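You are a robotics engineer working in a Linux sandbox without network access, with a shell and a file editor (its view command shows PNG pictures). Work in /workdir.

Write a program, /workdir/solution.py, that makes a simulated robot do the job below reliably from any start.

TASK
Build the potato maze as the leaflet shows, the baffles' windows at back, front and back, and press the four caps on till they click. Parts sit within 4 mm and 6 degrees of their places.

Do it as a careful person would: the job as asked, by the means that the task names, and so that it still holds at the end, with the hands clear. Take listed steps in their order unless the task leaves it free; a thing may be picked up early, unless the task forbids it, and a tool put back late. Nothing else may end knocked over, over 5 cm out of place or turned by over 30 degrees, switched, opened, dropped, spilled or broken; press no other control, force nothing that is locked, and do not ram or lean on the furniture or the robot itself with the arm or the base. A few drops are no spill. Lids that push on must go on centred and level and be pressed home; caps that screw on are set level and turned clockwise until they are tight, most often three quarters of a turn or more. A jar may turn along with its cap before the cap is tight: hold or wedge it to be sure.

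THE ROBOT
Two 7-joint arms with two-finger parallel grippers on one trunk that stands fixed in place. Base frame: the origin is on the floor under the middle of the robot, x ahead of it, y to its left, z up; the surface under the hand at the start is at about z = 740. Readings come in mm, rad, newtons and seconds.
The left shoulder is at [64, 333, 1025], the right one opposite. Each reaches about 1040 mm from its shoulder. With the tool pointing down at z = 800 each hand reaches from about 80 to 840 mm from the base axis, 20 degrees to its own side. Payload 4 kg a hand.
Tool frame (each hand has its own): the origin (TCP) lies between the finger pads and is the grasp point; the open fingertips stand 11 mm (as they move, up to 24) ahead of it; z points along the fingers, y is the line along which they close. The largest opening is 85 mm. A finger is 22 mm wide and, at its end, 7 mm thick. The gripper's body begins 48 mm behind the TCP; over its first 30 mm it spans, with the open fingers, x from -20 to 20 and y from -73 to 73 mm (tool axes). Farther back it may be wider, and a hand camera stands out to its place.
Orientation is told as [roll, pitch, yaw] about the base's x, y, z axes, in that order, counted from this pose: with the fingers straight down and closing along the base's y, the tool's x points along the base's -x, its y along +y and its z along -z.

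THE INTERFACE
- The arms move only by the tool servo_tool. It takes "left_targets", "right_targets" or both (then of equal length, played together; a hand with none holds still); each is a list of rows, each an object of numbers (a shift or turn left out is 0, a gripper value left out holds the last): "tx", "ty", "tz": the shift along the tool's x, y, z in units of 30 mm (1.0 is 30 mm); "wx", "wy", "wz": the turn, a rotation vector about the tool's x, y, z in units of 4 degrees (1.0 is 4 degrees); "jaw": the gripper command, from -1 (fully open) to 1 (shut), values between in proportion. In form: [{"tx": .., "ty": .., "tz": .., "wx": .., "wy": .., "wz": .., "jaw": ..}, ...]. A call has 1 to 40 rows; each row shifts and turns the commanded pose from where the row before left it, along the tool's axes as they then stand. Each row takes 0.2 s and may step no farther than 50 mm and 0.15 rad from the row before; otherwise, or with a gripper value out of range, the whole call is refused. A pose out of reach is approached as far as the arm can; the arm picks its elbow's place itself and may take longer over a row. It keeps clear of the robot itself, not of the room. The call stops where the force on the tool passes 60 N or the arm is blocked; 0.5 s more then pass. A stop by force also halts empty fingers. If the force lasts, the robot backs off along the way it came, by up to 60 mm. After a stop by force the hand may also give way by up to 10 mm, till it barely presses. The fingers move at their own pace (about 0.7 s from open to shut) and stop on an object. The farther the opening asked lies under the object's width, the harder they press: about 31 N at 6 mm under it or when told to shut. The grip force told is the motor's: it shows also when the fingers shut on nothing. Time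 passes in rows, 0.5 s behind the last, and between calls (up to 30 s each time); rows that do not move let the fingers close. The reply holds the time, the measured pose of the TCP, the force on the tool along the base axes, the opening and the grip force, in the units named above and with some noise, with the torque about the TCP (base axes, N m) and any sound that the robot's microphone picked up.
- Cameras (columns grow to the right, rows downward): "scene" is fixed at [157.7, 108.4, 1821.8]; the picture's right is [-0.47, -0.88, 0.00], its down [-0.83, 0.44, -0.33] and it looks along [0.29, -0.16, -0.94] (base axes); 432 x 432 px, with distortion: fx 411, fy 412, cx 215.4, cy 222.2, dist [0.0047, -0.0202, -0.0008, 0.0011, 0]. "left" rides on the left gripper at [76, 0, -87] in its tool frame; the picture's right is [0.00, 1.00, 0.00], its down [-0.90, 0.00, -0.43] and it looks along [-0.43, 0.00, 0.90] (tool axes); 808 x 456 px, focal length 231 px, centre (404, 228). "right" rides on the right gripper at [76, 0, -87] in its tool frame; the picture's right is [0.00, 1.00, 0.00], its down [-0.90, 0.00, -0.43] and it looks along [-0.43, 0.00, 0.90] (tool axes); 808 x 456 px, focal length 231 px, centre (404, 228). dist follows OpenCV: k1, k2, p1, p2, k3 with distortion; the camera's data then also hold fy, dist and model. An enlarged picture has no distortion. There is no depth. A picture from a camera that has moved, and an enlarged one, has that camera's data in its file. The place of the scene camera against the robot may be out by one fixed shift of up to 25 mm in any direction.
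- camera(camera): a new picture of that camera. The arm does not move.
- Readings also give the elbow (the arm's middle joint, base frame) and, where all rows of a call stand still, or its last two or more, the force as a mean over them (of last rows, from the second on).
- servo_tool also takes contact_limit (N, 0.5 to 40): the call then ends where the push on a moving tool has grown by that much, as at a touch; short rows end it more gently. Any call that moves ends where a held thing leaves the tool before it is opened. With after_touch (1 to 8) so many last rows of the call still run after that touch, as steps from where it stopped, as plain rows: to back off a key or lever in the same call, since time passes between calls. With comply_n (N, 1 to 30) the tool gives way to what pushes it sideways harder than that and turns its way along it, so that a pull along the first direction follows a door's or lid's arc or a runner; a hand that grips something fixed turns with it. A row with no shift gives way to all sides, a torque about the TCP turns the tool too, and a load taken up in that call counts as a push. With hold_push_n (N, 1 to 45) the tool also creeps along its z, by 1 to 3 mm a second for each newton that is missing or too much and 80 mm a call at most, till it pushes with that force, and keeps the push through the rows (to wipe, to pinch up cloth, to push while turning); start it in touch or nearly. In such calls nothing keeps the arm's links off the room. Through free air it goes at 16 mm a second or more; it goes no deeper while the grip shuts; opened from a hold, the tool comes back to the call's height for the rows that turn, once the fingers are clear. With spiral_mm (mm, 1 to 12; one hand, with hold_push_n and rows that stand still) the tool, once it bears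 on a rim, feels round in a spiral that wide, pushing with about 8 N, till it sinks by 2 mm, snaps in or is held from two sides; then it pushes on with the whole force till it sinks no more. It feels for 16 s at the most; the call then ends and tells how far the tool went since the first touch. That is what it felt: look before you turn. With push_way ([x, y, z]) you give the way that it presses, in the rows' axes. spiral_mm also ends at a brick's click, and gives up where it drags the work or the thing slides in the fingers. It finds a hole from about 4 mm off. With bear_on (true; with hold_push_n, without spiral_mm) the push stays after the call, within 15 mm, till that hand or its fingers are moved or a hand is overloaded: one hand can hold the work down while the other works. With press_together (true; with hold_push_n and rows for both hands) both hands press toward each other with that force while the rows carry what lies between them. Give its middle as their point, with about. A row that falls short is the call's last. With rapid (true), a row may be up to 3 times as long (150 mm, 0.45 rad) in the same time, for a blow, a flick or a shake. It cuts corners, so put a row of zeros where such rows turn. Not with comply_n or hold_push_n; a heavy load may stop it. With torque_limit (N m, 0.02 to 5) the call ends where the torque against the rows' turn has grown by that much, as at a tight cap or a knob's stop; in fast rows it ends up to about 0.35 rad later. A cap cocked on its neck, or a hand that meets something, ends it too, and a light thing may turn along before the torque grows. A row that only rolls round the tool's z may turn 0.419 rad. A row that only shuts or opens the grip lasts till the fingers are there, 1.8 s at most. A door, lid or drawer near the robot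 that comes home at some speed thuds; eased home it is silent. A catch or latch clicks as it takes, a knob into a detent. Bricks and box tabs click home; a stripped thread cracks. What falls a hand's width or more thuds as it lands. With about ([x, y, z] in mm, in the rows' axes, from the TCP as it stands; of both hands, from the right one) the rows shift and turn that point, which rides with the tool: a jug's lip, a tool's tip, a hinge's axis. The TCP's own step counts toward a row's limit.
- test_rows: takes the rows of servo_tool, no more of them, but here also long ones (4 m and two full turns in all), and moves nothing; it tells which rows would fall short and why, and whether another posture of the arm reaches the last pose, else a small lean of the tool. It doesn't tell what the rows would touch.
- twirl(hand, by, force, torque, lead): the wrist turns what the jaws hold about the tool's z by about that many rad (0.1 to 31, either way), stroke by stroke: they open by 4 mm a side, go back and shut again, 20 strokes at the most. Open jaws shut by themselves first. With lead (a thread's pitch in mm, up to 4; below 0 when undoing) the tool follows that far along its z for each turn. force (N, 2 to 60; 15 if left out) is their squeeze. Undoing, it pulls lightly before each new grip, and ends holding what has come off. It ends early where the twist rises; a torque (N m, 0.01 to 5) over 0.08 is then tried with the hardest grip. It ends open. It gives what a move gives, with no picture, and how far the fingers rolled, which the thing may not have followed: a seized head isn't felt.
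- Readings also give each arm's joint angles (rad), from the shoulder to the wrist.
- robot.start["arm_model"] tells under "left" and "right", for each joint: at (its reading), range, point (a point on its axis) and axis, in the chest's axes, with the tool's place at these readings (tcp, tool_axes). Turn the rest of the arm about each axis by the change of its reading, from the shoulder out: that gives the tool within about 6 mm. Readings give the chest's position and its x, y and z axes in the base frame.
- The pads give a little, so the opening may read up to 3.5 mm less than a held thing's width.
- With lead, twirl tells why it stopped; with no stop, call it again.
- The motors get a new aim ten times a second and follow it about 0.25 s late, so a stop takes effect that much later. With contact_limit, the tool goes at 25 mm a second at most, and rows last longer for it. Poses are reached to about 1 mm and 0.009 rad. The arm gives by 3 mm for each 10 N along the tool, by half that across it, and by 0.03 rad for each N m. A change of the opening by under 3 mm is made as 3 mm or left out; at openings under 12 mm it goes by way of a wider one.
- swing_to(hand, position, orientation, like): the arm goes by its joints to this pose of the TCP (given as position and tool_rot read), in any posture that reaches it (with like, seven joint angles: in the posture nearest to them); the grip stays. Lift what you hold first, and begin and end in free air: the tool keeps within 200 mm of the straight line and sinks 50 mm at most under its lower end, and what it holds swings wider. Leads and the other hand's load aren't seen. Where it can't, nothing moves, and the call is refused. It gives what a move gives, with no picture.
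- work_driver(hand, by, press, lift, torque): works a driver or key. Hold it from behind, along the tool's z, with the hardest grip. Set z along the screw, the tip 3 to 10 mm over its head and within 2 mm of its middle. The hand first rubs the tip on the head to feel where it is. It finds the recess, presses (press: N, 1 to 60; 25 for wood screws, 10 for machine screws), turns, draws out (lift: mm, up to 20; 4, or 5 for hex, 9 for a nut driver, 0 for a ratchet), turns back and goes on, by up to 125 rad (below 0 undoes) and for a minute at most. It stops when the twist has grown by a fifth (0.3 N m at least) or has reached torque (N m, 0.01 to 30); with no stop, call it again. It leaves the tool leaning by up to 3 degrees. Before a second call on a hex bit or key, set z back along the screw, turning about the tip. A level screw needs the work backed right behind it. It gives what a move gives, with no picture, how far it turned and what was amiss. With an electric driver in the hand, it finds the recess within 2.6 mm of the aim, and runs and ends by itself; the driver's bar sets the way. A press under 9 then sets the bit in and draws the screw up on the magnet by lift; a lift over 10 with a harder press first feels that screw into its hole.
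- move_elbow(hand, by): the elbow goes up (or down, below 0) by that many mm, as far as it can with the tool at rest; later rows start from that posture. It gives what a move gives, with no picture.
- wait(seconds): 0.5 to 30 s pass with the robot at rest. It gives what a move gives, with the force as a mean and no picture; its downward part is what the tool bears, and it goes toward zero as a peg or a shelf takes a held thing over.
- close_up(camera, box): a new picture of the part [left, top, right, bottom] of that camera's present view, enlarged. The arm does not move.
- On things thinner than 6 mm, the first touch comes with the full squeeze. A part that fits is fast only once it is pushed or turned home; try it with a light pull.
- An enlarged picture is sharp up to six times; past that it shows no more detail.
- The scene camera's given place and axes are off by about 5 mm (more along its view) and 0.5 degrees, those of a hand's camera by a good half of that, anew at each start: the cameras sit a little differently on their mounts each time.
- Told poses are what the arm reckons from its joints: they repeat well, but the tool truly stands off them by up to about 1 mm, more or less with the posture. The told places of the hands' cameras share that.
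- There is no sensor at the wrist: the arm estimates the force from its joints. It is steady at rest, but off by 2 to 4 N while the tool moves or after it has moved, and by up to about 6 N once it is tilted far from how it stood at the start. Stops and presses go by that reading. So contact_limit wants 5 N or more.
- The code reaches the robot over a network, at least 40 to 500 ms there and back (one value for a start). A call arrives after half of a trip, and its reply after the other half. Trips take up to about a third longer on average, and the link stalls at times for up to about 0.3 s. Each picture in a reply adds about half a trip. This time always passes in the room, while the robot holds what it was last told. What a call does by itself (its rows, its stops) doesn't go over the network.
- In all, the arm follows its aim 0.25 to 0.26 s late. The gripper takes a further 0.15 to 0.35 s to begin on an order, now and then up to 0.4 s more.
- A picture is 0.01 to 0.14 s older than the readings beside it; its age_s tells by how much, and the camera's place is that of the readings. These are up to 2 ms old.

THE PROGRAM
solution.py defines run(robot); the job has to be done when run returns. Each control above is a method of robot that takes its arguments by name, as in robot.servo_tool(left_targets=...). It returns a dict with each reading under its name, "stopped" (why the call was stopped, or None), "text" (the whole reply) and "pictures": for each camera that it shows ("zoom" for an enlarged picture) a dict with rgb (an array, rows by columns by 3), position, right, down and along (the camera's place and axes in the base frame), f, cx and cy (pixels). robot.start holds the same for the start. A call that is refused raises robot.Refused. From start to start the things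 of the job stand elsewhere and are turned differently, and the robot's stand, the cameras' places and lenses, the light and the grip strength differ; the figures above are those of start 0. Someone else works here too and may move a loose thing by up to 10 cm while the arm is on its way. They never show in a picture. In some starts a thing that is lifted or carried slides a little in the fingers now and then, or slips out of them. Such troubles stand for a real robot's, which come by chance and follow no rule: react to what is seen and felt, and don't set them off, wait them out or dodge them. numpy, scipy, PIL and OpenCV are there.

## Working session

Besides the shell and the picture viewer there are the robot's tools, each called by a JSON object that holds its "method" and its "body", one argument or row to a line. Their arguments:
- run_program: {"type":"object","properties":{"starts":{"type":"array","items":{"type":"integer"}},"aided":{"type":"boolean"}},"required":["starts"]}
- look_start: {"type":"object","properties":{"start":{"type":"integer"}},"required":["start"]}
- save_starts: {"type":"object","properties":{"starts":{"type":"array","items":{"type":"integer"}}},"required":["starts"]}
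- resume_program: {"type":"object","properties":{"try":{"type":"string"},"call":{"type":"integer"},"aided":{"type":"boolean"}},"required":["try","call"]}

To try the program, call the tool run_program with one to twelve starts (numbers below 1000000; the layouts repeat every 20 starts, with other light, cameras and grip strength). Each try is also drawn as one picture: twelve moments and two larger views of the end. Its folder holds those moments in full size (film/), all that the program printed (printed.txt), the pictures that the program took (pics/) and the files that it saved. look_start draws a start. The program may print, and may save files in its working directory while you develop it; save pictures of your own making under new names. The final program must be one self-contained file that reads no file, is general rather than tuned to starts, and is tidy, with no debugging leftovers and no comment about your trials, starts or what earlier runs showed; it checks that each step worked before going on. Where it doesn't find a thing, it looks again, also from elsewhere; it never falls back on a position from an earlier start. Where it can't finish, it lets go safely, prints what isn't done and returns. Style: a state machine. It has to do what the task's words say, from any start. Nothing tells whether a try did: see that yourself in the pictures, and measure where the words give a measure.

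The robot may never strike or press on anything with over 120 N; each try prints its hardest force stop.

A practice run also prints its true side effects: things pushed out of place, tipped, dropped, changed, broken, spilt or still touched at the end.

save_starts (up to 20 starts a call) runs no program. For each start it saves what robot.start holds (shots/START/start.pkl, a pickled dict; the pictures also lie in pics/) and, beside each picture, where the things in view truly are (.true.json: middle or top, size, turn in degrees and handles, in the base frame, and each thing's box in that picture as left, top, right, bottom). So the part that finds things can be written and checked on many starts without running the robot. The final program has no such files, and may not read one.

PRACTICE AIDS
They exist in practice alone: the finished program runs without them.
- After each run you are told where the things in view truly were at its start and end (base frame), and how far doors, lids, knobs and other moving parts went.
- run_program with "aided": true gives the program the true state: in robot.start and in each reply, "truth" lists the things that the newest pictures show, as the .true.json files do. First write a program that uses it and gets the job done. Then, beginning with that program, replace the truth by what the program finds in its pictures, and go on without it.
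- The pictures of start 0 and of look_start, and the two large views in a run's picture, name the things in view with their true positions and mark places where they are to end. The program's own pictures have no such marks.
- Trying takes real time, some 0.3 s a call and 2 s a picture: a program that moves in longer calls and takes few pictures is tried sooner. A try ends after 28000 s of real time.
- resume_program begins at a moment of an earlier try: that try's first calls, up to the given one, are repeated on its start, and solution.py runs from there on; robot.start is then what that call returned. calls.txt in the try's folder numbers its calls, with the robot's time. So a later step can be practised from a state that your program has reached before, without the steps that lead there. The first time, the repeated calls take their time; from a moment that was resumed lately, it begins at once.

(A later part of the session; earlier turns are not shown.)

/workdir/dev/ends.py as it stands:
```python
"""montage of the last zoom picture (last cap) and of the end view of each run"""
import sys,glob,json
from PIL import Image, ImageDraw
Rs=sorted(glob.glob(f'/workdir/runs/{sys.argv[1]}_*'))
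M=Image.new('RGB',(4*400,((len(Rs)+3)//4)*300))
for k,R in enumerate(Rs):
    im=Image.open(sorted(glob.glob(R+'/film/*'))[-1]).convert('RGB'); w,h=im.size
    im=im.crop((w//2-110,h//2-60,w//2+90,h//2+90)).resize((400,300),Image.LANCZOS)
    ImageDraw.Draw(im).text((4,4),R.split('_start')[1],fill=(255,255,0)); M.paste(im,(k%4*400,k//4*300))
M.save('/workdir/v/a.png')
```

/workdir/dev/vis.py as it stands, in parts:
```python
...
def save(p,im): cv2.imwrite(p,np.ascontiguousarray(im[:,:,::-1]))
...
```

{"method": "run_program", "body": {
  "starts": [152,153,154,155,156,157,158,159,160,161,162,163]
}}

```text
start 152: the program ran to its end; ended at 850 s after 503 calls; force stops 0; side effects: none; picture: runs/039_start152/film.png
truly, at the start (base frame, mm): maze base middle [475.0, 65.0, 752.0], turned 102.0 degrees; window wall middle [427.0, 352.0, 791.0], turned -85.0 degrees; black baffle middle [467.0, 356.0, 798.0], turned -85.0 degrees; black baffle middle [507.0, 359.0, 798.0], turned -85.0 degrees; black baffle middle [547.0, 363.0, 798.0], turned -85.0 degrees; short wall middle [587.0, 367.0, 791.0], turned -85.0 degrees; clear pane middle [627.0, 370.0, 791.0], turned -85.0 degrees; long wall middle [666.0, 374.0, 791.0], turned -85.0 degrees; corner post middle [468.0, -217.0, 811.0], turned -85.0 degrees; corner post middle [473.0, -271.0, 811.0], turned -85.0 degrees; corner post middle [477.0, -325.0, 811.0], turned -85.0 degrees; corner post middle [482.0, -378.0, 811.0], turned -85.0 degrees; clay pot middle [388.0, -220.0, 762.0], turned -85.0 degrees; seed potato middle [394.0, -292.0, 772.0], turned -85.0 degrees; maze lid middle [585.0, -288.0, 757.0], turned -85.0 degrees; post cap middle [426.0, -347.0, 752.0], turned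 95.0 degrees
truly, at the end (base frame, mm): maze base middle [476.0, 65.0, 752.0], turned 102.0 degrees; window wall middle [455.0, 168.0, 808.0], turned 12.0 degrees; black baffle middle [480.0, 47.0, 801.0], turned -168.0 degrees; black baffle middle [471.0, 91.0, 801.0], turned 12.0 degrees; black baffle middle [462.0, 131.0, 801.0], turned -168.0 degrees; short wall middle [498.0, -38.0, 808.0], turned 12.0 degrees; clear pane middle [525.0, 75.0, 809.0], turned -78.0 degrees; long wall middle [427.0, 54.0, 809.0], turned -78.0 degrees; corner post middle [448.0, -48.0, 809.0], turned -78.0 degrees; corner post middle [405.0, 158.0, 809.0], turned 102.0 degrees; corner post middle [503.0, 178.0, 809.0], turned 102.0 degrees; corner post middle [546.0, -28.0, 809.0], turned 12.0 degrees; clay pot middle [488.0, 6.0, 776.0], turned -59.0 degrees; seed potato middle [489.0, 7.0, 812.0], turned 62.0 degrees; maze lid middle [475.0, 64.0, 867.0], turned -78.0 degrees; post cap middle [448.0, -48.0, 868.0], turned -126.0 degrees
Setback: the left hand did not get where it should: stopped in row 9 (left hand): the held thing left the tool; the commanded pose is now the measured one.
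Setback: the cap 1 has gone from under the hand.
The potato maze is built.

start 153: the program ran to its end; ended at 879 s after 492 calls; force stops 0; side effects: none; picture: runs/039_start153/film.png
truly, at the start (base frame, mm): maze base middle [436.0, 125.0, 752.0], turned 19.0 degrees; window wall middle [364.0, 413.0, 791.0], turned -81.0 degrees; black baffle middle [403.0, 419.0, 798.0], turned -81.0 degrees; black baffle middle [443.0, 425.0, 798.0], turned -81.0 degrees; black baffle middle [482.0, 431.0, 798.0], turned -81.0 degrees; short wall middle [522.0, 437.0, 791.0], turned -81.0 degrees; clear pane middle [562.0, 443.0, 791.0], turned -81.0 degrees; long wall middle [601.0, 449.0, 791.0], turned -81.0 degrees; corner post middle [464.0, -222.0, 811.0], turned -91.0 degrees; corner post middle [463.0, -276.0, 811.0], turned -91.0 degrees; corner post middle [462.0, -330.0, 811.0], turned -91.0 degrees; corner post middle [461.0, -384.0, 811.0], turned -91.0 degrees; clay pot middle [384.0, -217.0, 762.0], turned -91.0 degrees; seed potato middle [382.0, -290.0, 772.0], turned -91.0 degrees; maze lid middle [572.0, -306.0, 757.0], turned -91.0 degrees; post cap middle [408.0, -347.0, 752.0], turned 89.0 degrees
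truly, at the end (base frame, mm): maze base middle [436.0, 125.0, 752.0], turned 19.0 degrees; window wall middle [536.0, 158.0, 808.0], turned 109.0 degrees; black baffle middle [420.0, 119.0, 801.0], turned 109.0 degrees; black baffle middle [457.0, 131.0, 801.0], turned -71.0 degrees; black baffle middle [494.0, 144.0, 801.0], turned 109.0 degrees; short wall middle [336.0, 92.0, 809.0], turned 109.0 degrees; clear pane middle [452.0, 78.0, 809.0], turned -161.0 degrees; long wall middle [421.0, 173.0, 809.0], turned -162.0 degrees; corner post middle [320.0, 139.0, 809.0], turned -161.0 degrees; corner post middle [520.0, 206.0, 809.0], turned -161.0 degrees; corner post middle [552.0, 111.0, 809.0], turned -162.0 degrees; corner post middle [353.0, 44.0, 809.0], turned -71.0 degrees; clay pot middle [378.0, 106.0, 776.0], turned 32.0 degrees; seed potato middle [378.0, 106.0, 812.0], turned 52.0 degrees; maze lid middle [436.0, 126.0, 868.0], turned 19.0 degrees; post cap middle [320.0, 139.0, 868.0], turned 139.0 degrees
The potato maze is built.

start 154: the program ran to its end; ended at 784 s after 477 calls; force stops 0; side effects: none; picture: runs/039_start154/film.png
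truly, at the start (base frame, mm): maze base middle [558.0, 219.0, 752.0], turned -175.0 degrees; window wall middle [450.0, 534.0, 791.0], turned -94.0 degrees; black baffle middle [490.0, 532.0, 798.0], turned -94.0 degrees; black baffle middle [530.0, 529.0, 798.0], turned -94.0 degrees; black baffle middle [570.0, 527.0, 798.0], turned -94.0 degrees; short wall middle [610.0, 524.0, 791.0], turned -94.0 degrees; clear pane middle [650.0, 522.0, 791.0], turned -94.0 degrees; long wall middle [690.0, 519.0, 791.0], turned -94.0 degrees; corner post middle [575.0, -28.0, 811.0], turned -92.0 degrees; corner post middle [573.0, -82.0, 811.0], turned -92.0 degrees; corner post middle [571.0, -136.0, 811.0], turned -92.0 degrees; corner post middle [569.0, -190.0, 811.0], turned -92.0 degrees; clay pot middle [496.0, -21.0, 762.0], turned -92.0 degrees; seed potato middle [493.0, -94.0, 772.0], turned -92.0 degrees; maze lid middle [682.0, -113.0, 757.0], turned -92.0 degrees; post cap middle [517.0, -152.0, 752.0], turned 88.0 degrees
truly, at the end (base frame, mm): maze base middle [558.0, 219.0, 752.0], turned -175.0 degrees; window wall middle [453.0, 210.0, 808.0], turned 95.0 degrees; black baffle middle [573.0, 220.0, 801.0], turned -85.0 degrees; black baffle middle [537.0, 217.0, 801.0], turned 95.0 degrees; black baffle middle [494.0, 213.0, 801.0], turned -85.0 degrees; short wall middle [663.0, 227.0, 808.0], turned 94.0 degrees; clear pane middle [555.0, 269.0, 809.0], turned -175.0 degrees; long wall middle [563.0, 170.0, 809.0], turned -175.0 degrees; corner post middle [667.0, 178.0, 809.0], turned 95.0 degrees; corner post middle [458.0, 161.0, 809.0], turned -175.0 degrees; corner post middle [449.0, 260.0, 809.0], turned -175.0 degrees; corner post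 middle [658.0, 278.0, 809.0], turned -175.0 degrees; clay pot middle [618.0, 224.0, 776.0], turned -177.0 degrees; seed potato middle [618.0, 224.0, 812.0], turned -13.0 degrees; maze lid middle [558.0, 219.0, 867.0], turned 5.0 degrees; post cap middle [667.0, 178.0, 868.0], turned -177.0 degrees
The potato maze is built.

start 155: the program ran to its end; ended at 776 s after 487 calls; force stops 0; side effects: none; picture: runs/039_start155/film.png
truly, at the start (base frame, mm): maze base middle [479.0, 44.0, 752.0], turned -59.0 degrees; window wall middle [379.0, 316.0, 791.0], turned -65.0 degrees; black baffle middle [415.0, 333.0, 798.0], turned -65.0 degrees; black baffle middle [452.0, 350.0, 798.0], turned -65.0 degrees; black baffle middle [488.0, 366.0, 798.0], turned -65.0 degrees; short wall middle [525.0, 383.0, 791.0], turned -65.0 degrees; clear pane middle [561.0, 400.0, 791.0], turned -65.0 degrees; long wall middle [598.0, 416.0, 791.0], turned -65.0 degrees; corner post middle [456.0, -209.0, 811.0], turned -92.0 degrees; corner post middle [453.0, -263.0, 811.0], turned -92.0 degrees; corner post middle [451.0, -317.0, 811.0], turned -92.0 degrees; corner post middle [449.0, -371.0, 811.0], turned -92.0 degrees; clay pot middle [376.0, -202.0, 762.0], turned -92.0 degrees; seed potato middle [373.0, -274.0, 772.0], turned -92.0 degrees; maze lid middle [562.0, -295.0, 757.0], turned -92.0 degrees; post cap middle [397.0, -333.0, 752.0], turned 88.0 degrees
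truly, at the end (base frame, mm): maze base middle [479.0, 44.0, 752.0], turned -59.0 degrees; window wall middle [534.0, -45.0, 808.0], turned 31.0 degrees; black baffle middle [470.0, 58.0, 801.0], turned 31.0 degrees; black baffle middle [491.0, 24.0, 801.0], turned -149.0 degrees; black baffle middle [514.0, -13.0, 801.0], turned 31.0 degrees; short wall middle [425.0, 134.0, 808.0], turned 31.0 degrees; clear pane middle [436.0, 17.0, 809.0], turned -59.0 degrees; long wall middle [522.0, 69.0, 809.0], turned -58.0 degrees; corner post middle [467.0, 159.0, 809.0], turned 121.0 degrees; corner post middle [576.0, -20.0, 809.0], turned -59.0 degrees; corner post middle [490.0, -72.0, 809.0], turned -59.0 degrees; corner post middle [381.0, 107.0, 809.0], turned -59.0 degrees; clay pot middle [448.0, 96.0, 776.0], turned -1.0 degrees; seed potato middle [447.0, 95.0, 812.0], turned 13.0 degrees; maze lid middle [478.0, 44.0, 868.0], turned -59.0 degrees; post cap middle [490.0, -72.0, 868.0], turned 164.0 degrees
The potato maze is built.

start 156: the program ran to its end; ended at 832 s after 492 calls; force stops 0; side effects: none; picture: runs/039_start156/film.png
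truly, at the start (base frame, mm): maze base middle [536.0, 22.0, 752.0], turned 112.0 degrees; window wall middle [422.0, 446.0, 791.0], turned -85.0 degrees; black baffle middle [462.0, 450.0, 798.0], turned -85.0 degrees; black baffle middle [502.0, 454.0, 798.0], turned -85.0 degrees; black baffle middle [542.0, 457.0, 798.0], turned -85.0 degrees; short wall middle [582.0, 461.0, 791.0], turned -85.0 degrees; clear pane middle [622.0, 465.0, 791.0], turned -85.0 degrees; long wall middle [661.0, 468.0, 791.0], turned -85.0 degrees; corner post middle [504.0, -223.0, 811.0], turned -87.0 degrees; corner post middle [508.0, -277.0, 811.0], turned -87.0 degrees; corner post middle [511.0, -331.0, 811.0], turned -87.0 degrees; corner post middle [514.0, -385.0, 811.0], turned -87.0 degrees; clay pot middle [424.0, -224.0, 762.0], turned -87.0 degrees; seed potato middle [429.0, -297.0, 772.0], turned -87.0 degrees; maze lid middle [619.0, -298.0, 757.0], turned -87.0 degrees; post cap middle [459.0, -352.0, 752.0], turned 93.0 degrees
truly, at the end (base frame, mm): maze base middle [536.0, 22.0, 752.0], turned 112.0 degrees; window wall middle [498.0, 120.0, 808.0], turned -158.0 degrees; black baffle middle [542.0, 8.0, 801.0], turned -158.0 degrees; black baffle middle [527.0, 46.0, 801.0], turned 22.0 degrees; black baffle middle [511.0, 84.0, 801.0], turned -158.0 degrees; short wall middle [577.0, -75.0, 808.0], turned -158.0 degrees; clear pane middle [583.0, 40.0, 809.0], turned 112.0 degrees; long wall middle [490.0, 3.0, 809.0], turned 112.0 degrees; corner post middle [529.0, -94.0, 809.0], turned -158.0 degrees; corner post middle [450.0, 100.0, 809.0], turned 112.0 degrees; corner post middle [543.0, 138.0, 809.0], turned 112.0 degrees; corner post middle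 [622.0, -57.0, 809.0], turned 22.0 degrees; clay pot middle [559.0, -34.0, 776.0], turned -65.0 degrees; seed potato middle [559.0, -34.0, 812.0], turned -95.0 degrees; maze lid middle [536.0, 22.0, 867.0], turned -68.0 degrees; post cap middle [529.0, -94.0, 868.0], turned -171.0 degrees
The potato maze is built.

start 157: the program ran to its end; ended at 857 s after 502 calls; force stops 0; side effects: none; picture: runs/039_start157/film.png
truly, at the start (base frame, mm): maze base middle [539.0, 98.0, 752.0], turned -132.0 degrees; window wall middle [419.0, 420.0, 791.0], turned -93.0 degrees; black baffle middle [459.0, 418.0, 798.0], turned -93.0 degrees; black baffle middle [499.0, 416.0, 798.0], turned -93.0 degrees; black baffle middle [539.0, 414.0, 798.0], turned -93.0 degrees; short wall middle [579.0, 413.0, 791.0], turned -93.0 degrees; clear pane middle [619.0, 411.0, 791.0], turned -93.0 degrees; long wall middle [659.0, 409.0, 791.0], turned -93.0 degrees; corner post middle [494.0, -140.0, 811.0], turned -92.0 degrees; corner post middle [492.0, -194.0, 811.0], turned -92.0 degrees; corner post middle [490.0, -248.0, 811.0], turned -92.0 degrees; corner post middle [487.0, -302.0, 811.0], turned -92.0 degrees; clay pot middle [414.0, -133.0, 762.0], turned -92.0 degrees; seed potato middle [411.0, -206.0, 772.0], turned -92.0 degrees; maze lid middle [601.0, -226.0, 757.0], turned -92.0 degrees; post cap middle [436.0, -264.0, 752.0], turned 88.0 degrees
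truly, at the end (base frame, mm): maze base middle [539.0, 98.0, 752.0], turned -132.0 degrees; window wall middle [470.0, 19.0, 808.0], turned 138.0 degrees; black baffle middle [551.0, 111.0, 801.0], turned -42.0 degrees; black baffle middle [526.0, 82.0, 801.0], turned 138.0 degrees; black baffle middle [494.0, 48.0, 801.0], turned -42.0 degrees; short wall middle [610.0, 175.0, 808.0], turned 138.0 degrees; long wall middle [577.0, 65.0, 809.0], turned -132.0 degrees; corner post middle [646.0, 142.0, 809.0], turned -42.0 degrees; corner post middle [506.0, -14.0, 809.0], turned -132.0 degrees; corner post middle [432.0, 53.0, 809.0], turned -132.0 degrees; corner post middle [572.0, 209.0, 809.0], turned -132.0 degrees; clay pot middle [580.0, 143.0, 776.0], turned -14.0 degrees; seed potato middle [581.0, 142.0, 812.0], turned -31.0 degrees; maze lid middle [538.0, 98.0, 867.0], turned -132.0 degrees; post cap middle [432.0, 53.0, 868.0], turned 108.0 degrees; post cap middle [646.0, 142.0, 868.0], turned -135.0 degrees
The potato maze is built.

start 158: the program ran to its end; ended at 907 s after 481 calls; force stops 0; side effects: none; picture: runs/039_start158/film.png
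truly, at the start (base frame, mm): maze base middle [423.0, 156.0, 752.0], turned 77.0 degrees; window wall middle [319.0, 456.0, 791.0], turned -81.0 degrees; black baffle middle [358.0, 463.0, 798.0], turned -81.0 degrees; black baffle middle [398.0, 469.0, 798.0], turned -81.0 degrees; black baffle middle [437.0, 475.0, 798.0], turned -81.0 degrees; short wall middle [477.0, 481.0, 791.0], turned -81.0 degrees; clear pane middle [517.0, 488.0, 791.0], turned -81.0 degrees; long wall middle [556.0, 494.0, 791.0], turned -81.0 degrees; corner post middle [364.0, -142.0, 811.0], turned -81.0 degrees; corner post middle [372.0, -196.0, 811.0], turned -81.0 degrees; corner post middle [380.0, -249.0, 811.0], turned -81.0 degrees; corner post middle [388.0, -302.0, 811.0], turned -81.0 degrees; clay pot middle [284.0, -150.0, 762.0], turned -81.0 degrees; seed potato middle [295.0, -222.0, 772.0], turned -81.0 degrees; maze lid middle [485.0, -206.0, 757.0], turned -81.0 degrees; post cap middle [330.0, -275.0, 752.0], turned 99.0 degrees
truly, at the end (base frame, mm): maze base middle [423.0, 156.0, 752.0], turned 77.0 degrees; window wall middle [447.0, 259.0, 808.0], turned 167.0 degrees; black baffle middle [419.0, 139.0, 801.0], turned 167.0 degrees; black baffle middle [428.0, 176.0, 801.0], turned -13.0 degrees; black baffle middle [438.0, 219.0, 801.0], turned 167.0 degrees; short wall middle [401.0, 53.0, 808.0], turned 167.0 degrees; clear pane middle [472.0, 145.0, 809.0], turned -103.0 degrees; long wall middle [375.0, 168.0, 809.0], turned -103.0 degrees; corner post middle [351.0, 65.0, 809.0], turned -103.0 degrees; corner post middle [398.0, 270.0, 809.0], turned -103.0 degrees; corner post middle [495.0, 247.0, 809.0], turned -103.0 degrees; corner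 post middle [448.0, 43.0, 809.0], turned -13.0 degrees; clay pot middle [409.0, 97.0, 776.0], turned 45.0 degrees; seed potato middle [410.0, 97.0, 812.0], turned 25.0 degrees; maze lid middle [423.0, 157.0, 868.0], turned -103.0 degrees; post cap middle [351.0, 65.0, 868.0], turned 145.0 degrees
The potato maze is built.

start 159: the program ran to its end; ended at 788 s after 474 calls; force stops 0; side effects: none; picture: runs/039_start159/film.png
truly, at the start (base frame, mm): maze base middle [507.0, -4.0, 752.0], turned 159.0 degrees; window wall middle [428.0, 322.0, 791.0], turned -78.0 degrees; black baffle middle [468.0, 330.0, 798.0], turned -78.0 degrees; black baffle middle [507.0, 338.0, 798.0], turned -78.0 degrees; black baffle middle [546.0, 346.0, 798.0], turned -78.0 degrees; short wall middle [585.0, 354.0, 791.0], turned -78.0 degrees; clear pane middle [625.0, 362.0, 791.0], turned -78.0 degrees; long wall middle [664.0, 370.0, 791.0], turned -78.0 degrees; corner post middle [484.0, -278.0, 811.0], turned -92.0 degrees; corner post middle [482.0, -331.0, 811.0], turned -92.0 degrees; corner post middle [481.0, -385.0, 811.0], turned -92.0 degrees; corner post middle [479.0, -439.0, 811.0], turned -92.0 degrees; clay pot middle [404.0, -271.0, 762.0], turned -92.0 degrees; seed potato middle [402.0, -344.0, 772.0], turned -92.0 degrees; maze lid middle [591.0, -362.0, 757.0], turned -92.0 degrees; post cap middle [427.0, -402.0, 752.0], turned 88.0 degrees
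truly, at the end (base frame, mm): maze base middle [507.0, -4.0, 752.0], turned 159.0 degrees; window wall middle [409.0, 34.0, 809.0], turned -112.0 degrees; black baffle middle [521.0, -10.0, 801.0], turned -111.0 degrees; black baffle middle [483.0, 5.0, 801.0], turned 69.0 degrees; black baffle middle [445.0, 20.0, 801.0], turned -111.0 degrees; short wall middle [606.0, -41.0, 808.0], turned -111.0 degrees; clear pane middle [526.0, 43.0, 809.0], turned -21.0 degrees; long wall middle [490.0, -51.0, 809.0], turned -21.0 degrees; corner post middle [587.0, -89.0, 809.0], turned -111.0 degrees; corner post middle [391.0, -12.0, 809.0], turned 159.0 degrees; corner post middle [428.0, 81.0, 809.0], turned -21.0 degrees; corner post middle [623.0, 5.0, 809.0], turned 69.0 degrees; clay pot middle [565.0, -26.0, 776.0], turned -67.0 degrees; seed potato middle [563.0, -26.0, 812.0], turned 67.0 degrees; maze lid middle [506.0, -5.0, 868.0], turned -21.0 degrees; post cap middle [587.0, -89.0, 868.0], turned -158.0 degrees
The potato maze is built.

start 160: the program ran to its end; ended at 861 s after 501 calls; force stops 0; side effects: none; picture: runs/039_start160/film.png
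truly, at the start (base frame, mm): maze base middle [420.0, -50.0, 752.0], turned -162.0 degrees; window wall middle [348.0, 235.0, 791.0], turned -78.0 degrees; black baffle middle [387.0, 244.0, 798.0], turned -78.0 degrees; black baffle middle [426.0, 252.0, 798.0], turned -78.0 degrees; black baffle middle [466.0, 260.0, 798.0], turned -78.0 degrees; short wall middle [505.0, 268.0, 791.0], turned -78.0 degrees; clear pane middle [544.0, 277.0, 791.0], turned -78.0 degrees; long wall middle [583.0, 285.0, 791.0], turned -78.0 degrees; corner post middle [459.0, -303.0, 811.0], turned -97.0 degrees; corner post middle [453.0, -357.0, 811.0], turned -97.0 degrees; corner post middle [446.0, -410.0, 811.0], turned -97.0 degrees; corner post middle [440.0, -464.0, 811.0], turned -97.0 degrees; clay pot middle [380.0, -290.0, 762.0], turned -97.0 degrees; seed potato middle [371.0, -362.0, 772.0], turned -97.0 degrees; maze lid middle [559.0, -396.0, 757.0], turned -97.0 degrees; post cap middle [392.0, -422.0, 752.0], turned 83.0 degrees
truly, at the end (base frame, mm): maze base middle [420.0, -50.0, 752.0], turned -162.0 degrees; window wall middle [320.0, -83.0, 808.0], turned -72.0 degrees; black baffle middle [434.0, -45.0, 801.0], turned -72.0 degrees; black baffle middle [401.0, -56.0, 801.0], turned 108.0 degrees; black baffle middle [360.0, -70.0, 801.0], turned -72.0 degrees; short wall middle [521.0, -19.0, 808.0], turned -72.0 degrees; clear pane middle [406.0, -2.0, 809.0], turned 18.0 degrees; long wall middle [435.0, -98.0, 809.0], turned 18.0 degrees; corner post middle [535.0, -66.0, 809.0], turned -72.0 degrees; corner post middle [335.0, -130.0, 809.0], turned -162.0 degrees; corner post middle [305.0, -34.0, 809.0], turned 18.0 degrees; corner post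 middle [505.0, 29.0, 809.0], turned -162.0 degrees; clay pot middle [478.0, -32.0, 776.0], turned -154.0 degrees; seed potato middle [478.0, -32.0, 812.0], turned -139.0 degrees; maze lid middle [420.0, -51.0, 867.0], turned 18.0 degrees; post cap middle [335.0, -130.0, 868.0], turned 146.0 degrees
Setback: the left hand did not get where it should: stopped in row 10 (left hand): the held thing left the tool; the commanded pose is now the measured one.
The potato maze is built.

start 161: the program ran to its end; ended at 879 s after 507 calls; force stops 0; side effects: none; picture: runs/039_start161/film.png
truly, at the start (base frame, mm): maze base middle [609.0, 85.0, 752.0], turned -89.0 degrees; window wall middle [459.0, 388.0, 791.0], turned -84.0 degrees; black baffle middle [499.0, 393.0, 798.0], turned -84.0 degrees; black baffle middle [539.0, 397.0, 798.0], turned -84.0 degrees; black baffle middle [578.0, 402.0, 798.0], turned -84.0 degrees; short wall middle [618.0, 406.0, 791.0], turned -84.0 degrees; clear pane middle [658.0, 411.0, 791.0], turned -84.0 degrees; long wall middle [698.0, 415.0, 791.0], turned -84.0 degrees; corner post middle [530.0, -214.0, 811.0], turned -82.0 degrees; corner post middle [537.0, -268.0, 811.0], turned -82.0 degrees; corner post middle [544.0, -321.0, 811.0], turned -82.0 degrees; corner post middle [552.0, -375.0, 811.0], turned -82.0 degrees; clay pot middle [450.0, -221.0, 762.0], turned -82.0 degrees; seed potato middle [460.0, -293.0, 772.0], turned -82.0 degrees; maze lid middle [650.0, -280.0, 757.0], turned -82.0 degrees; post cap middle [494.0, -346.0, 752.0], turned 98.0 degrees
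truly, at the end (base frame, mm): maze base middle [610.0, 85.0, 752.0], turned -89.0 degrees; window wall middle [613.0, -20.0, 808.0], turned -179.0 degrees; black baffle middle [609.0, 99.0, 801.0], turned 1.0 degrees; black baffle middle [610.0, 65.0, 801.0], turned -179.0 degrees; black baffle middle [611.0, 20.0, 801.0], turned 1.0 degrees; short wall middle [609.0, 190.0, 808.0], turned -179.0 degrees; clear pane middle [560.0, 84.0, 809.0], turned 91.0 degrees; long wall middle [659.0, 86.0, 809.0], turned 91.0 degrees; corner post middle [657.0, 190.0, 809.0], turned -89.0 degrees; corner post middle [661.0, -19.0, 809.0], turned -89.0 degrees; corner post middle [561.0, -21.0, 809.0], turned 91.0 degrees; corner post middle [558.0, 189.0, 809.0], turned 1.0 degrees; clay pot middle [609.0, 146.0, 776.0], turned 9.0 degrees; seed potato middle [608.0, 145.0, 812.0], turned -126.0 degrees; maze lid middle [609.0, 84.0, 868.0], turned -89.0 degrees; post cap middle [657.0, 190.0, 868.0], turned 69.0 degrees
The potato maze is built.

start 162: the program ran to its end; ended at 805 s after 496 calls; force stops 0; side effects: none; picture: runs/039_start162/film.png
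truly, at the start (base frame, mm): maze base middle [486.0, 36.0, 752.0], turned -32.0 degrees; window wall middle [353.0, 292.0, 791.0], turned -72.0 degrees; black baffle middle [390.0, 305.0, 798.0], turned -72.0 degrees; black baffle middle [428.0, 317.0, 798.0], turned -72.0 degrees; black baffle middle [466.0, 330.0, 798.0], turned -72.0 degrees; short wall middle [504.0, 342.0, 791.0], turned -72.0 degrees; clear pane middle [542.0, 355.0, 791.0], turned -72.0 degrees; long wall middle [580.0, 368.0, 791.0], turned -72.0 degrees; corner post middle [424.0, -193.0, 811.0], turned -94.0 degrees; corner post middle [420.0, -246.0, 811.0], turned -94.0 degrees; corner post middle [416.0, -300.0, 811.0], turned -94.0 degrees; corner post middle [411.0, -354.0, 811.0], turned -94.0 degrees; clay pot middle [345.0, -182.0, 762.0], turned -94.0 degrees; seed potato middle [339.0, -255.0, 772.0], turned -94.0 degrees; maze lid middle [527.0, -282.0, 757.0], turned -94.0 degrees; post cap middle [361.0, -314.0, 752.0], turned 86.0 degrees
truly, at the end (base frame, mm): maze base middle [486.0, 36.0, 752.0], turned -32.0 degrees; window wall middle [576.0, -19.0, 808.0], turned -121.0 degrees; black baffle middle [468.0, 47.0, 801.0], turned 58.0 degrees; black baffle middle [502.0, 25.0, 801.0], turned -122.0 degrees; black baffle middle [541.0, 3.0, 801.0], turned 58.0 degrees; short wall middle [396.0, 90.0, 808.0], turned -121.0 degrees; clear pane middle [460.0, -7.0, 809.0], turned -31.0 degrees; long wall middle [513.0, 78.0, 809.0], turned -31.0 degrees; corner post middle [422.0, 133.0, 809.0], turned 149.0 degrees; corner post middle [601.0, 23.0, 809.0], turned -32.0 degrees; corner post middle [549.0, -62.0, 809.0], turned -32.0 degrees; corner post middle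 [370.0, 48.0, 809.0], turned -32.0 degrees; clay pot middle [434.0, 67.0, 776.0], turned 9.0 degrees; seed potato middle [434.0, 67.0, 812.0], turned -6.0 degrees; maze lid middle [486.0, 35.0, 867.0], turned -32.0 degrees; post cap middle [549.0, -62.0, 868.0], turned 159.0 degrees
Setback: the left hand did not get where it should: stopped in row 10 (left hand): the held thing left the tool; the commanded pose is now the measured one.
The potato maze is built.

start 163: the program ran to its end; ended at 775 s after 466 calls; force stops 0; side effects: none; picture: runs/039_start163/film.png
truly, at the start (base frame, mm): maze base middle [456.0, 10.0, 752.0], turned 110.0 degrees; window wall middle [422.0, 354.0, 791.0], turned -86.0 degrees; black baffle middle [461.0, 357.0, 798.0], turned -86.0 degrees; black baffle middle [501.0, 359.0, 798.0], turned -86.0 degrees; black baffle middle [541.0, 362.0, 798.0], turned -86.0 degrees; short wall middle [581.0, 365.0, 791.0], turned -86.0 degrees; clear pane middle [621.0, 367.0, 791.0], turned -86.0 degrees; long wall middle [661.0, 370.0, 791.0], turned -86.0 degrees; corner post middle [493.0, -237.0, 811.0], turned -84.0 degrees; corner post middle [499.0, -291.0, 811.0], turned -84.0 degrees; corner post middle [505.0, -344.0, 811.0], turned -84.0 degrees; corner post middle [511.0, -398.0, 811.0], turned -84.0 degrees; clay pot middle [413.0, -241.0, 762.0], turned -84.0 degrees; seed potato middle [421.0, -314.0, 772.0], turned -84.0 degrees; maze lid middle [611.0, -306.0, 757.0], turned -84.0 degrees; post cap middle [454.0, -368.0, 752.0], turned 96.0 degrees
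truly, at the end (base frame, mm): maze base middle [457.0, 10.0, 752.0], turned 110.0 degrees; window wall middle [421.0, 109.0, 808.0], turned 20.0 degrees; black baffle middle [463.0, -7.0, 801.0], turned -160.0 degrees; black baffle middle [448.0, 32.0, 801.0], turned 20.0 degrees; black baffle middle [436.0, 68.0, 801.0], turned -160.0 degrees; short wall middle [492.0, -89.0, 808.0], turned 20.0 degrees; clear pane middle [504.0, 26.0, 809.0], turned -70.0 degrees; long wall middle [410.0, -8.0, 809.0], turned -70.0 degrees; corner post middle [446.0, -106.0, 809.0], turned -160.0 degrees; corner post middle [373.0, 92.0, 809.0], turned -70.0 degrees; corner post middle [467.0, 126.0, 809.0], turned -70.0 degrees; corner post middle [540.0, -71.0, 809.0], turned 20.0 degrees; clay pot middle [478.0, -46.0, 776.0], turned -64.0 degrees; seed potato middle [477.0, -46.0, 812.0], turned -99.0 degrees; maze lid middle [455.0, 10.0, 868.0], turned -70.0 degrees; post cap middle [446.0, -106.0, 868.0], turned -169.0 degrees
The potato maze is built.
```

```bash
cd /workdir; python3 - <<'E'
from PIL import Image, ImageDraw
import glob
M=Image.new('RGB',(6*268,3*152))
for r,s in enumerate((152,160,162)):
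    fs=sorted(glob.glob(f'runs/039_start{s}/pics/*.png'))
    k=[i for i,f in enumerate(fs) if f.endswith('_left.png') and int(f.split('/')[-1][:3])>60][0]
    for c,f in enumerate([fs[k-2],fs[k-1],fs[k],fs[k+1],fs[k+2],fs[k+3]]):
        im=Image.open(f).convert('RGB').resize((268,152),Image.LANCZOS)
        ImageDraw.Draw(im).text((3,3),f'{s} '+f.split('/')[-1],fill=(255,255,0)); M.paste(im,(c*268,r*152))
M.save('v/b.png')
E
python3 - <<'E'
import glob
from PIL import Image, ImageDraw
Rs=sorted(glob.glob('/workdir/runs/037_*')+glob.glob('/workdir/runs/039_*'))
M=Image.new('RGB',(6*268,4*152))
for k,R in enumerate(Rs):
    im=Image.open(sorted(glob.glob(R+'/pics/*.png'))[-1]).convert('RGB').resize((268,152),Image.LANCZOS)
    ImageDraw.Draw(im).text((3,3),R.split('_start')[1],fill=(255,255,0)); M.paste(im,(k%6*268,k//6*152))
M.save('/workdir/v/c.png')
E
python3 dev/ends.py 039
```

```text
(no output)
```

View /workdir/v/b.png

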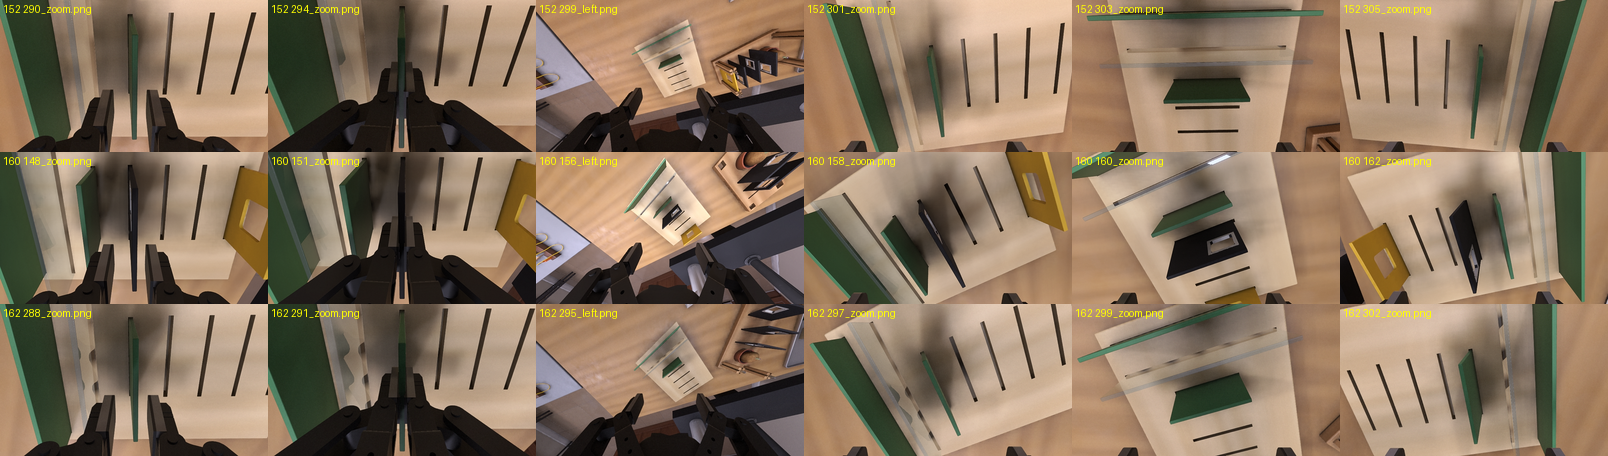

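View /workdir/v/c.png

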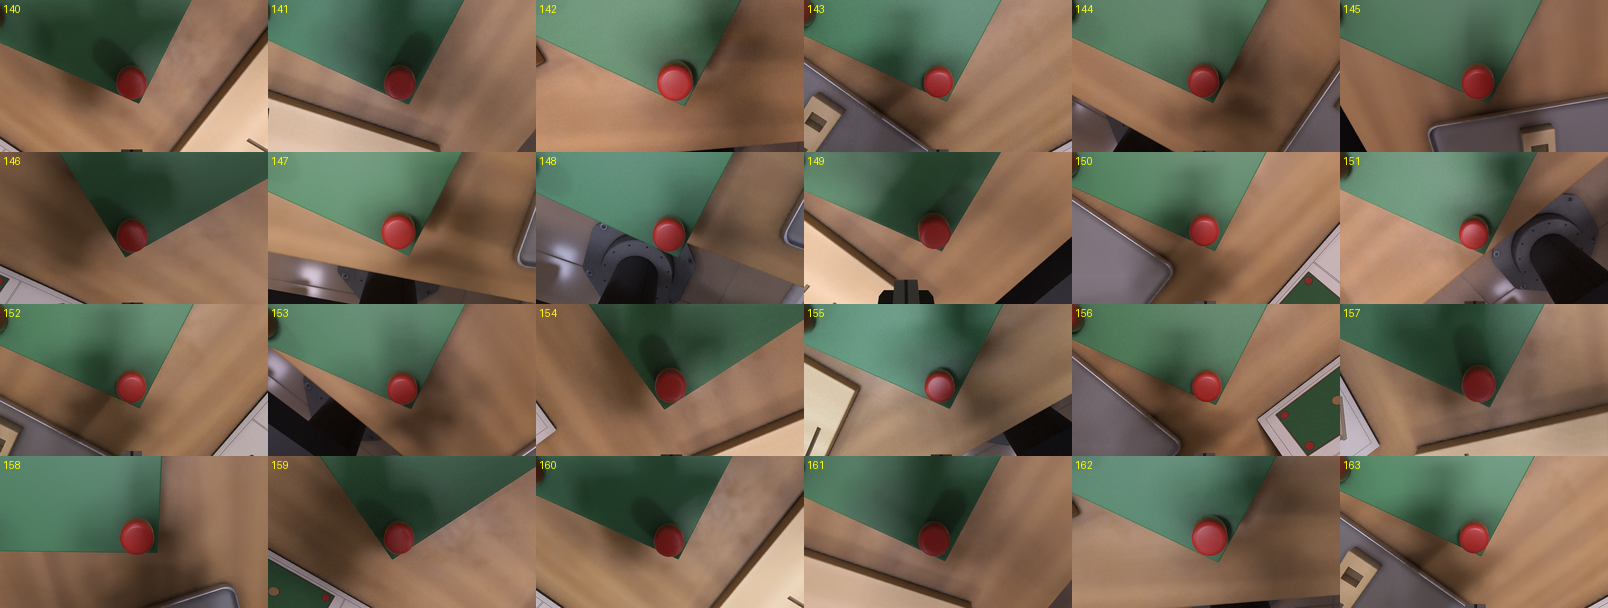

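View /workdir/v/a.png

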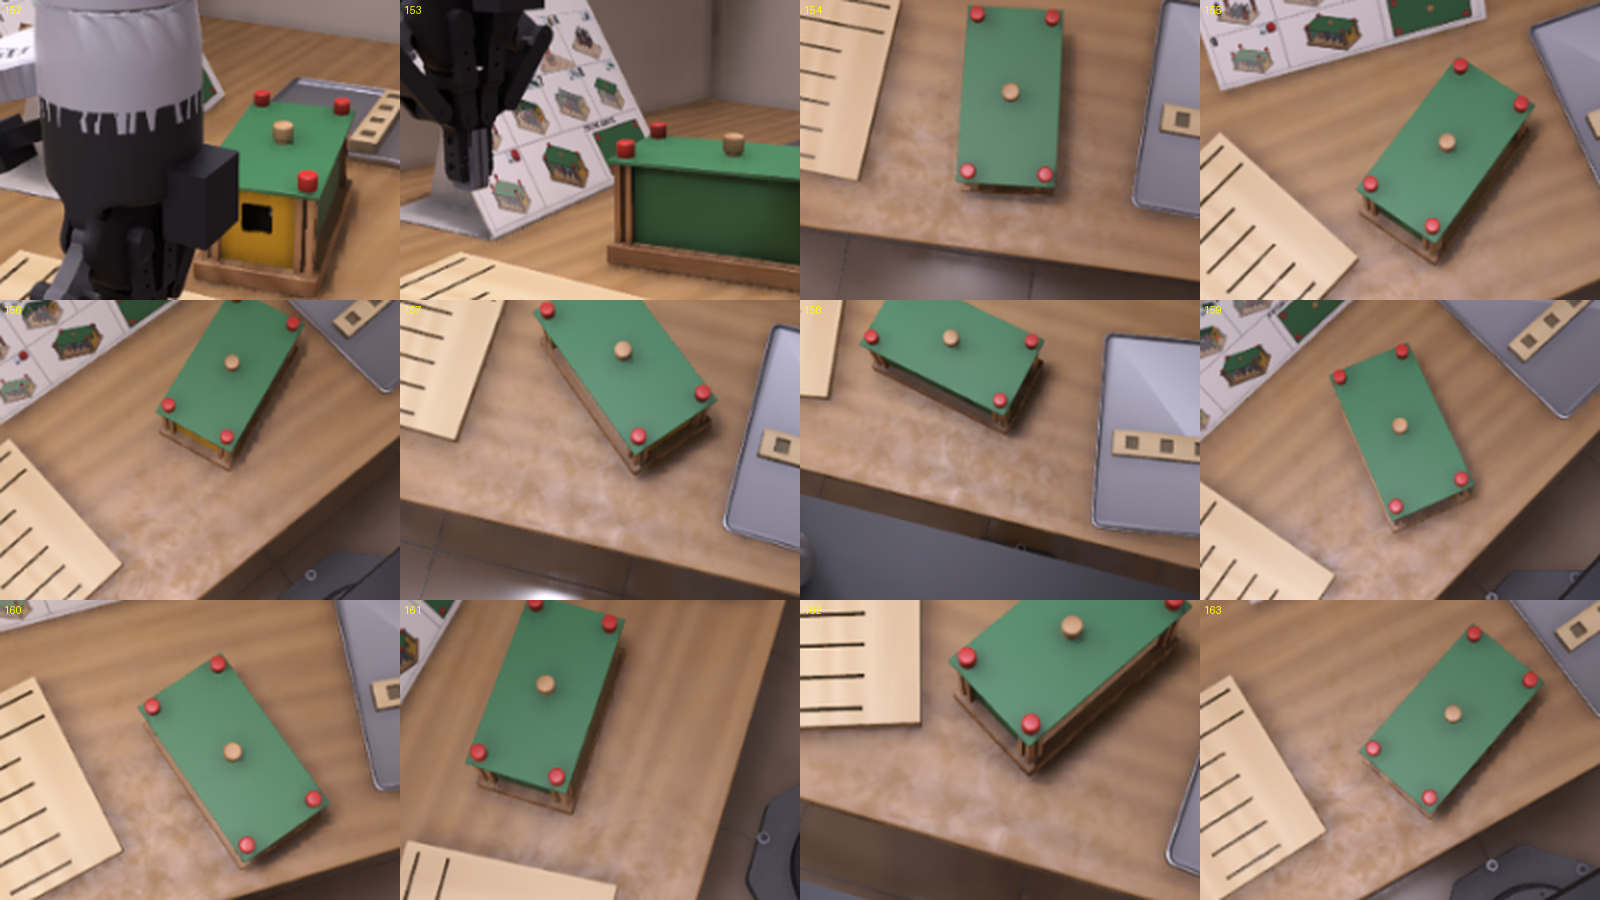

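```bash
cd /workdir && cmp solution.py runs/039_start163/solution.py && cmp solution.py runs/037_start140/solution.py && echo "identical to the tested file"; wc -l solution.py; grep -nE '^(import|from) ' solution.py; grep -niE 'truth|open\(|pickle|json|\.load|trial|debug|todo|aided|layout|time\.sleep' solution.py; grep -n 'print(' solution.py; grep -n '#' solution.py | grep -v -- '-----' | cut -c1-140; cat runs/03[79]_*/printed.txt | sed -E 's/row [0-9]+/row N/; s/cap [0-9]/cap N/' | cut -c1-130 | sort | uniq -c
```

```text
identical to the tested file
1691 solution.py
2:from contextlib import suppress
3:from operator import itemgetter
5:import cv2
6:import numpy as np
7:from scipy.optimize import least_squares
8:from scipy.spatial.transform import Rotation
1181:                print(f"Setback: {setback}.")
1185:        print(f"Not done: {', '.join(undone)}." if undone else "The potato maze is built.")
10:# The robot (mm, rad).
21:FREE_AIR = TABLE + 162.0  # well above all of the kit
23:# The kit (mm). The maze's frame lies in the middle of the base's top: the pot is at -x, the back at +y.
33:# Colours, as the logarithms of red / green and of green / blue.
117:# An outline is an array of rows, each a point on an edge and the edge's direction there.
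118:# A box is its lowest and its highest corner.
272:# The parts with the marks that tell which way up they lie.
878:# How far a thing may be from where it is thought to be: mm along and rad about its own axes.
1125:AWKWARD, HOPELESS = 210, 450  # the strain of a plan
1127:# Where a seat is felt for (mm): x runs along the pads, between which a part may have tilted.
1187:    # ---- helpers
1388:    # ---- states
      5 Setback: the cap N has gone from under the hand.
      3 Setback: the left hand did not get where it should: stopped in row N (left hand): the held thing left the tool; the commanded pose
     24 The potato maze is built.
```

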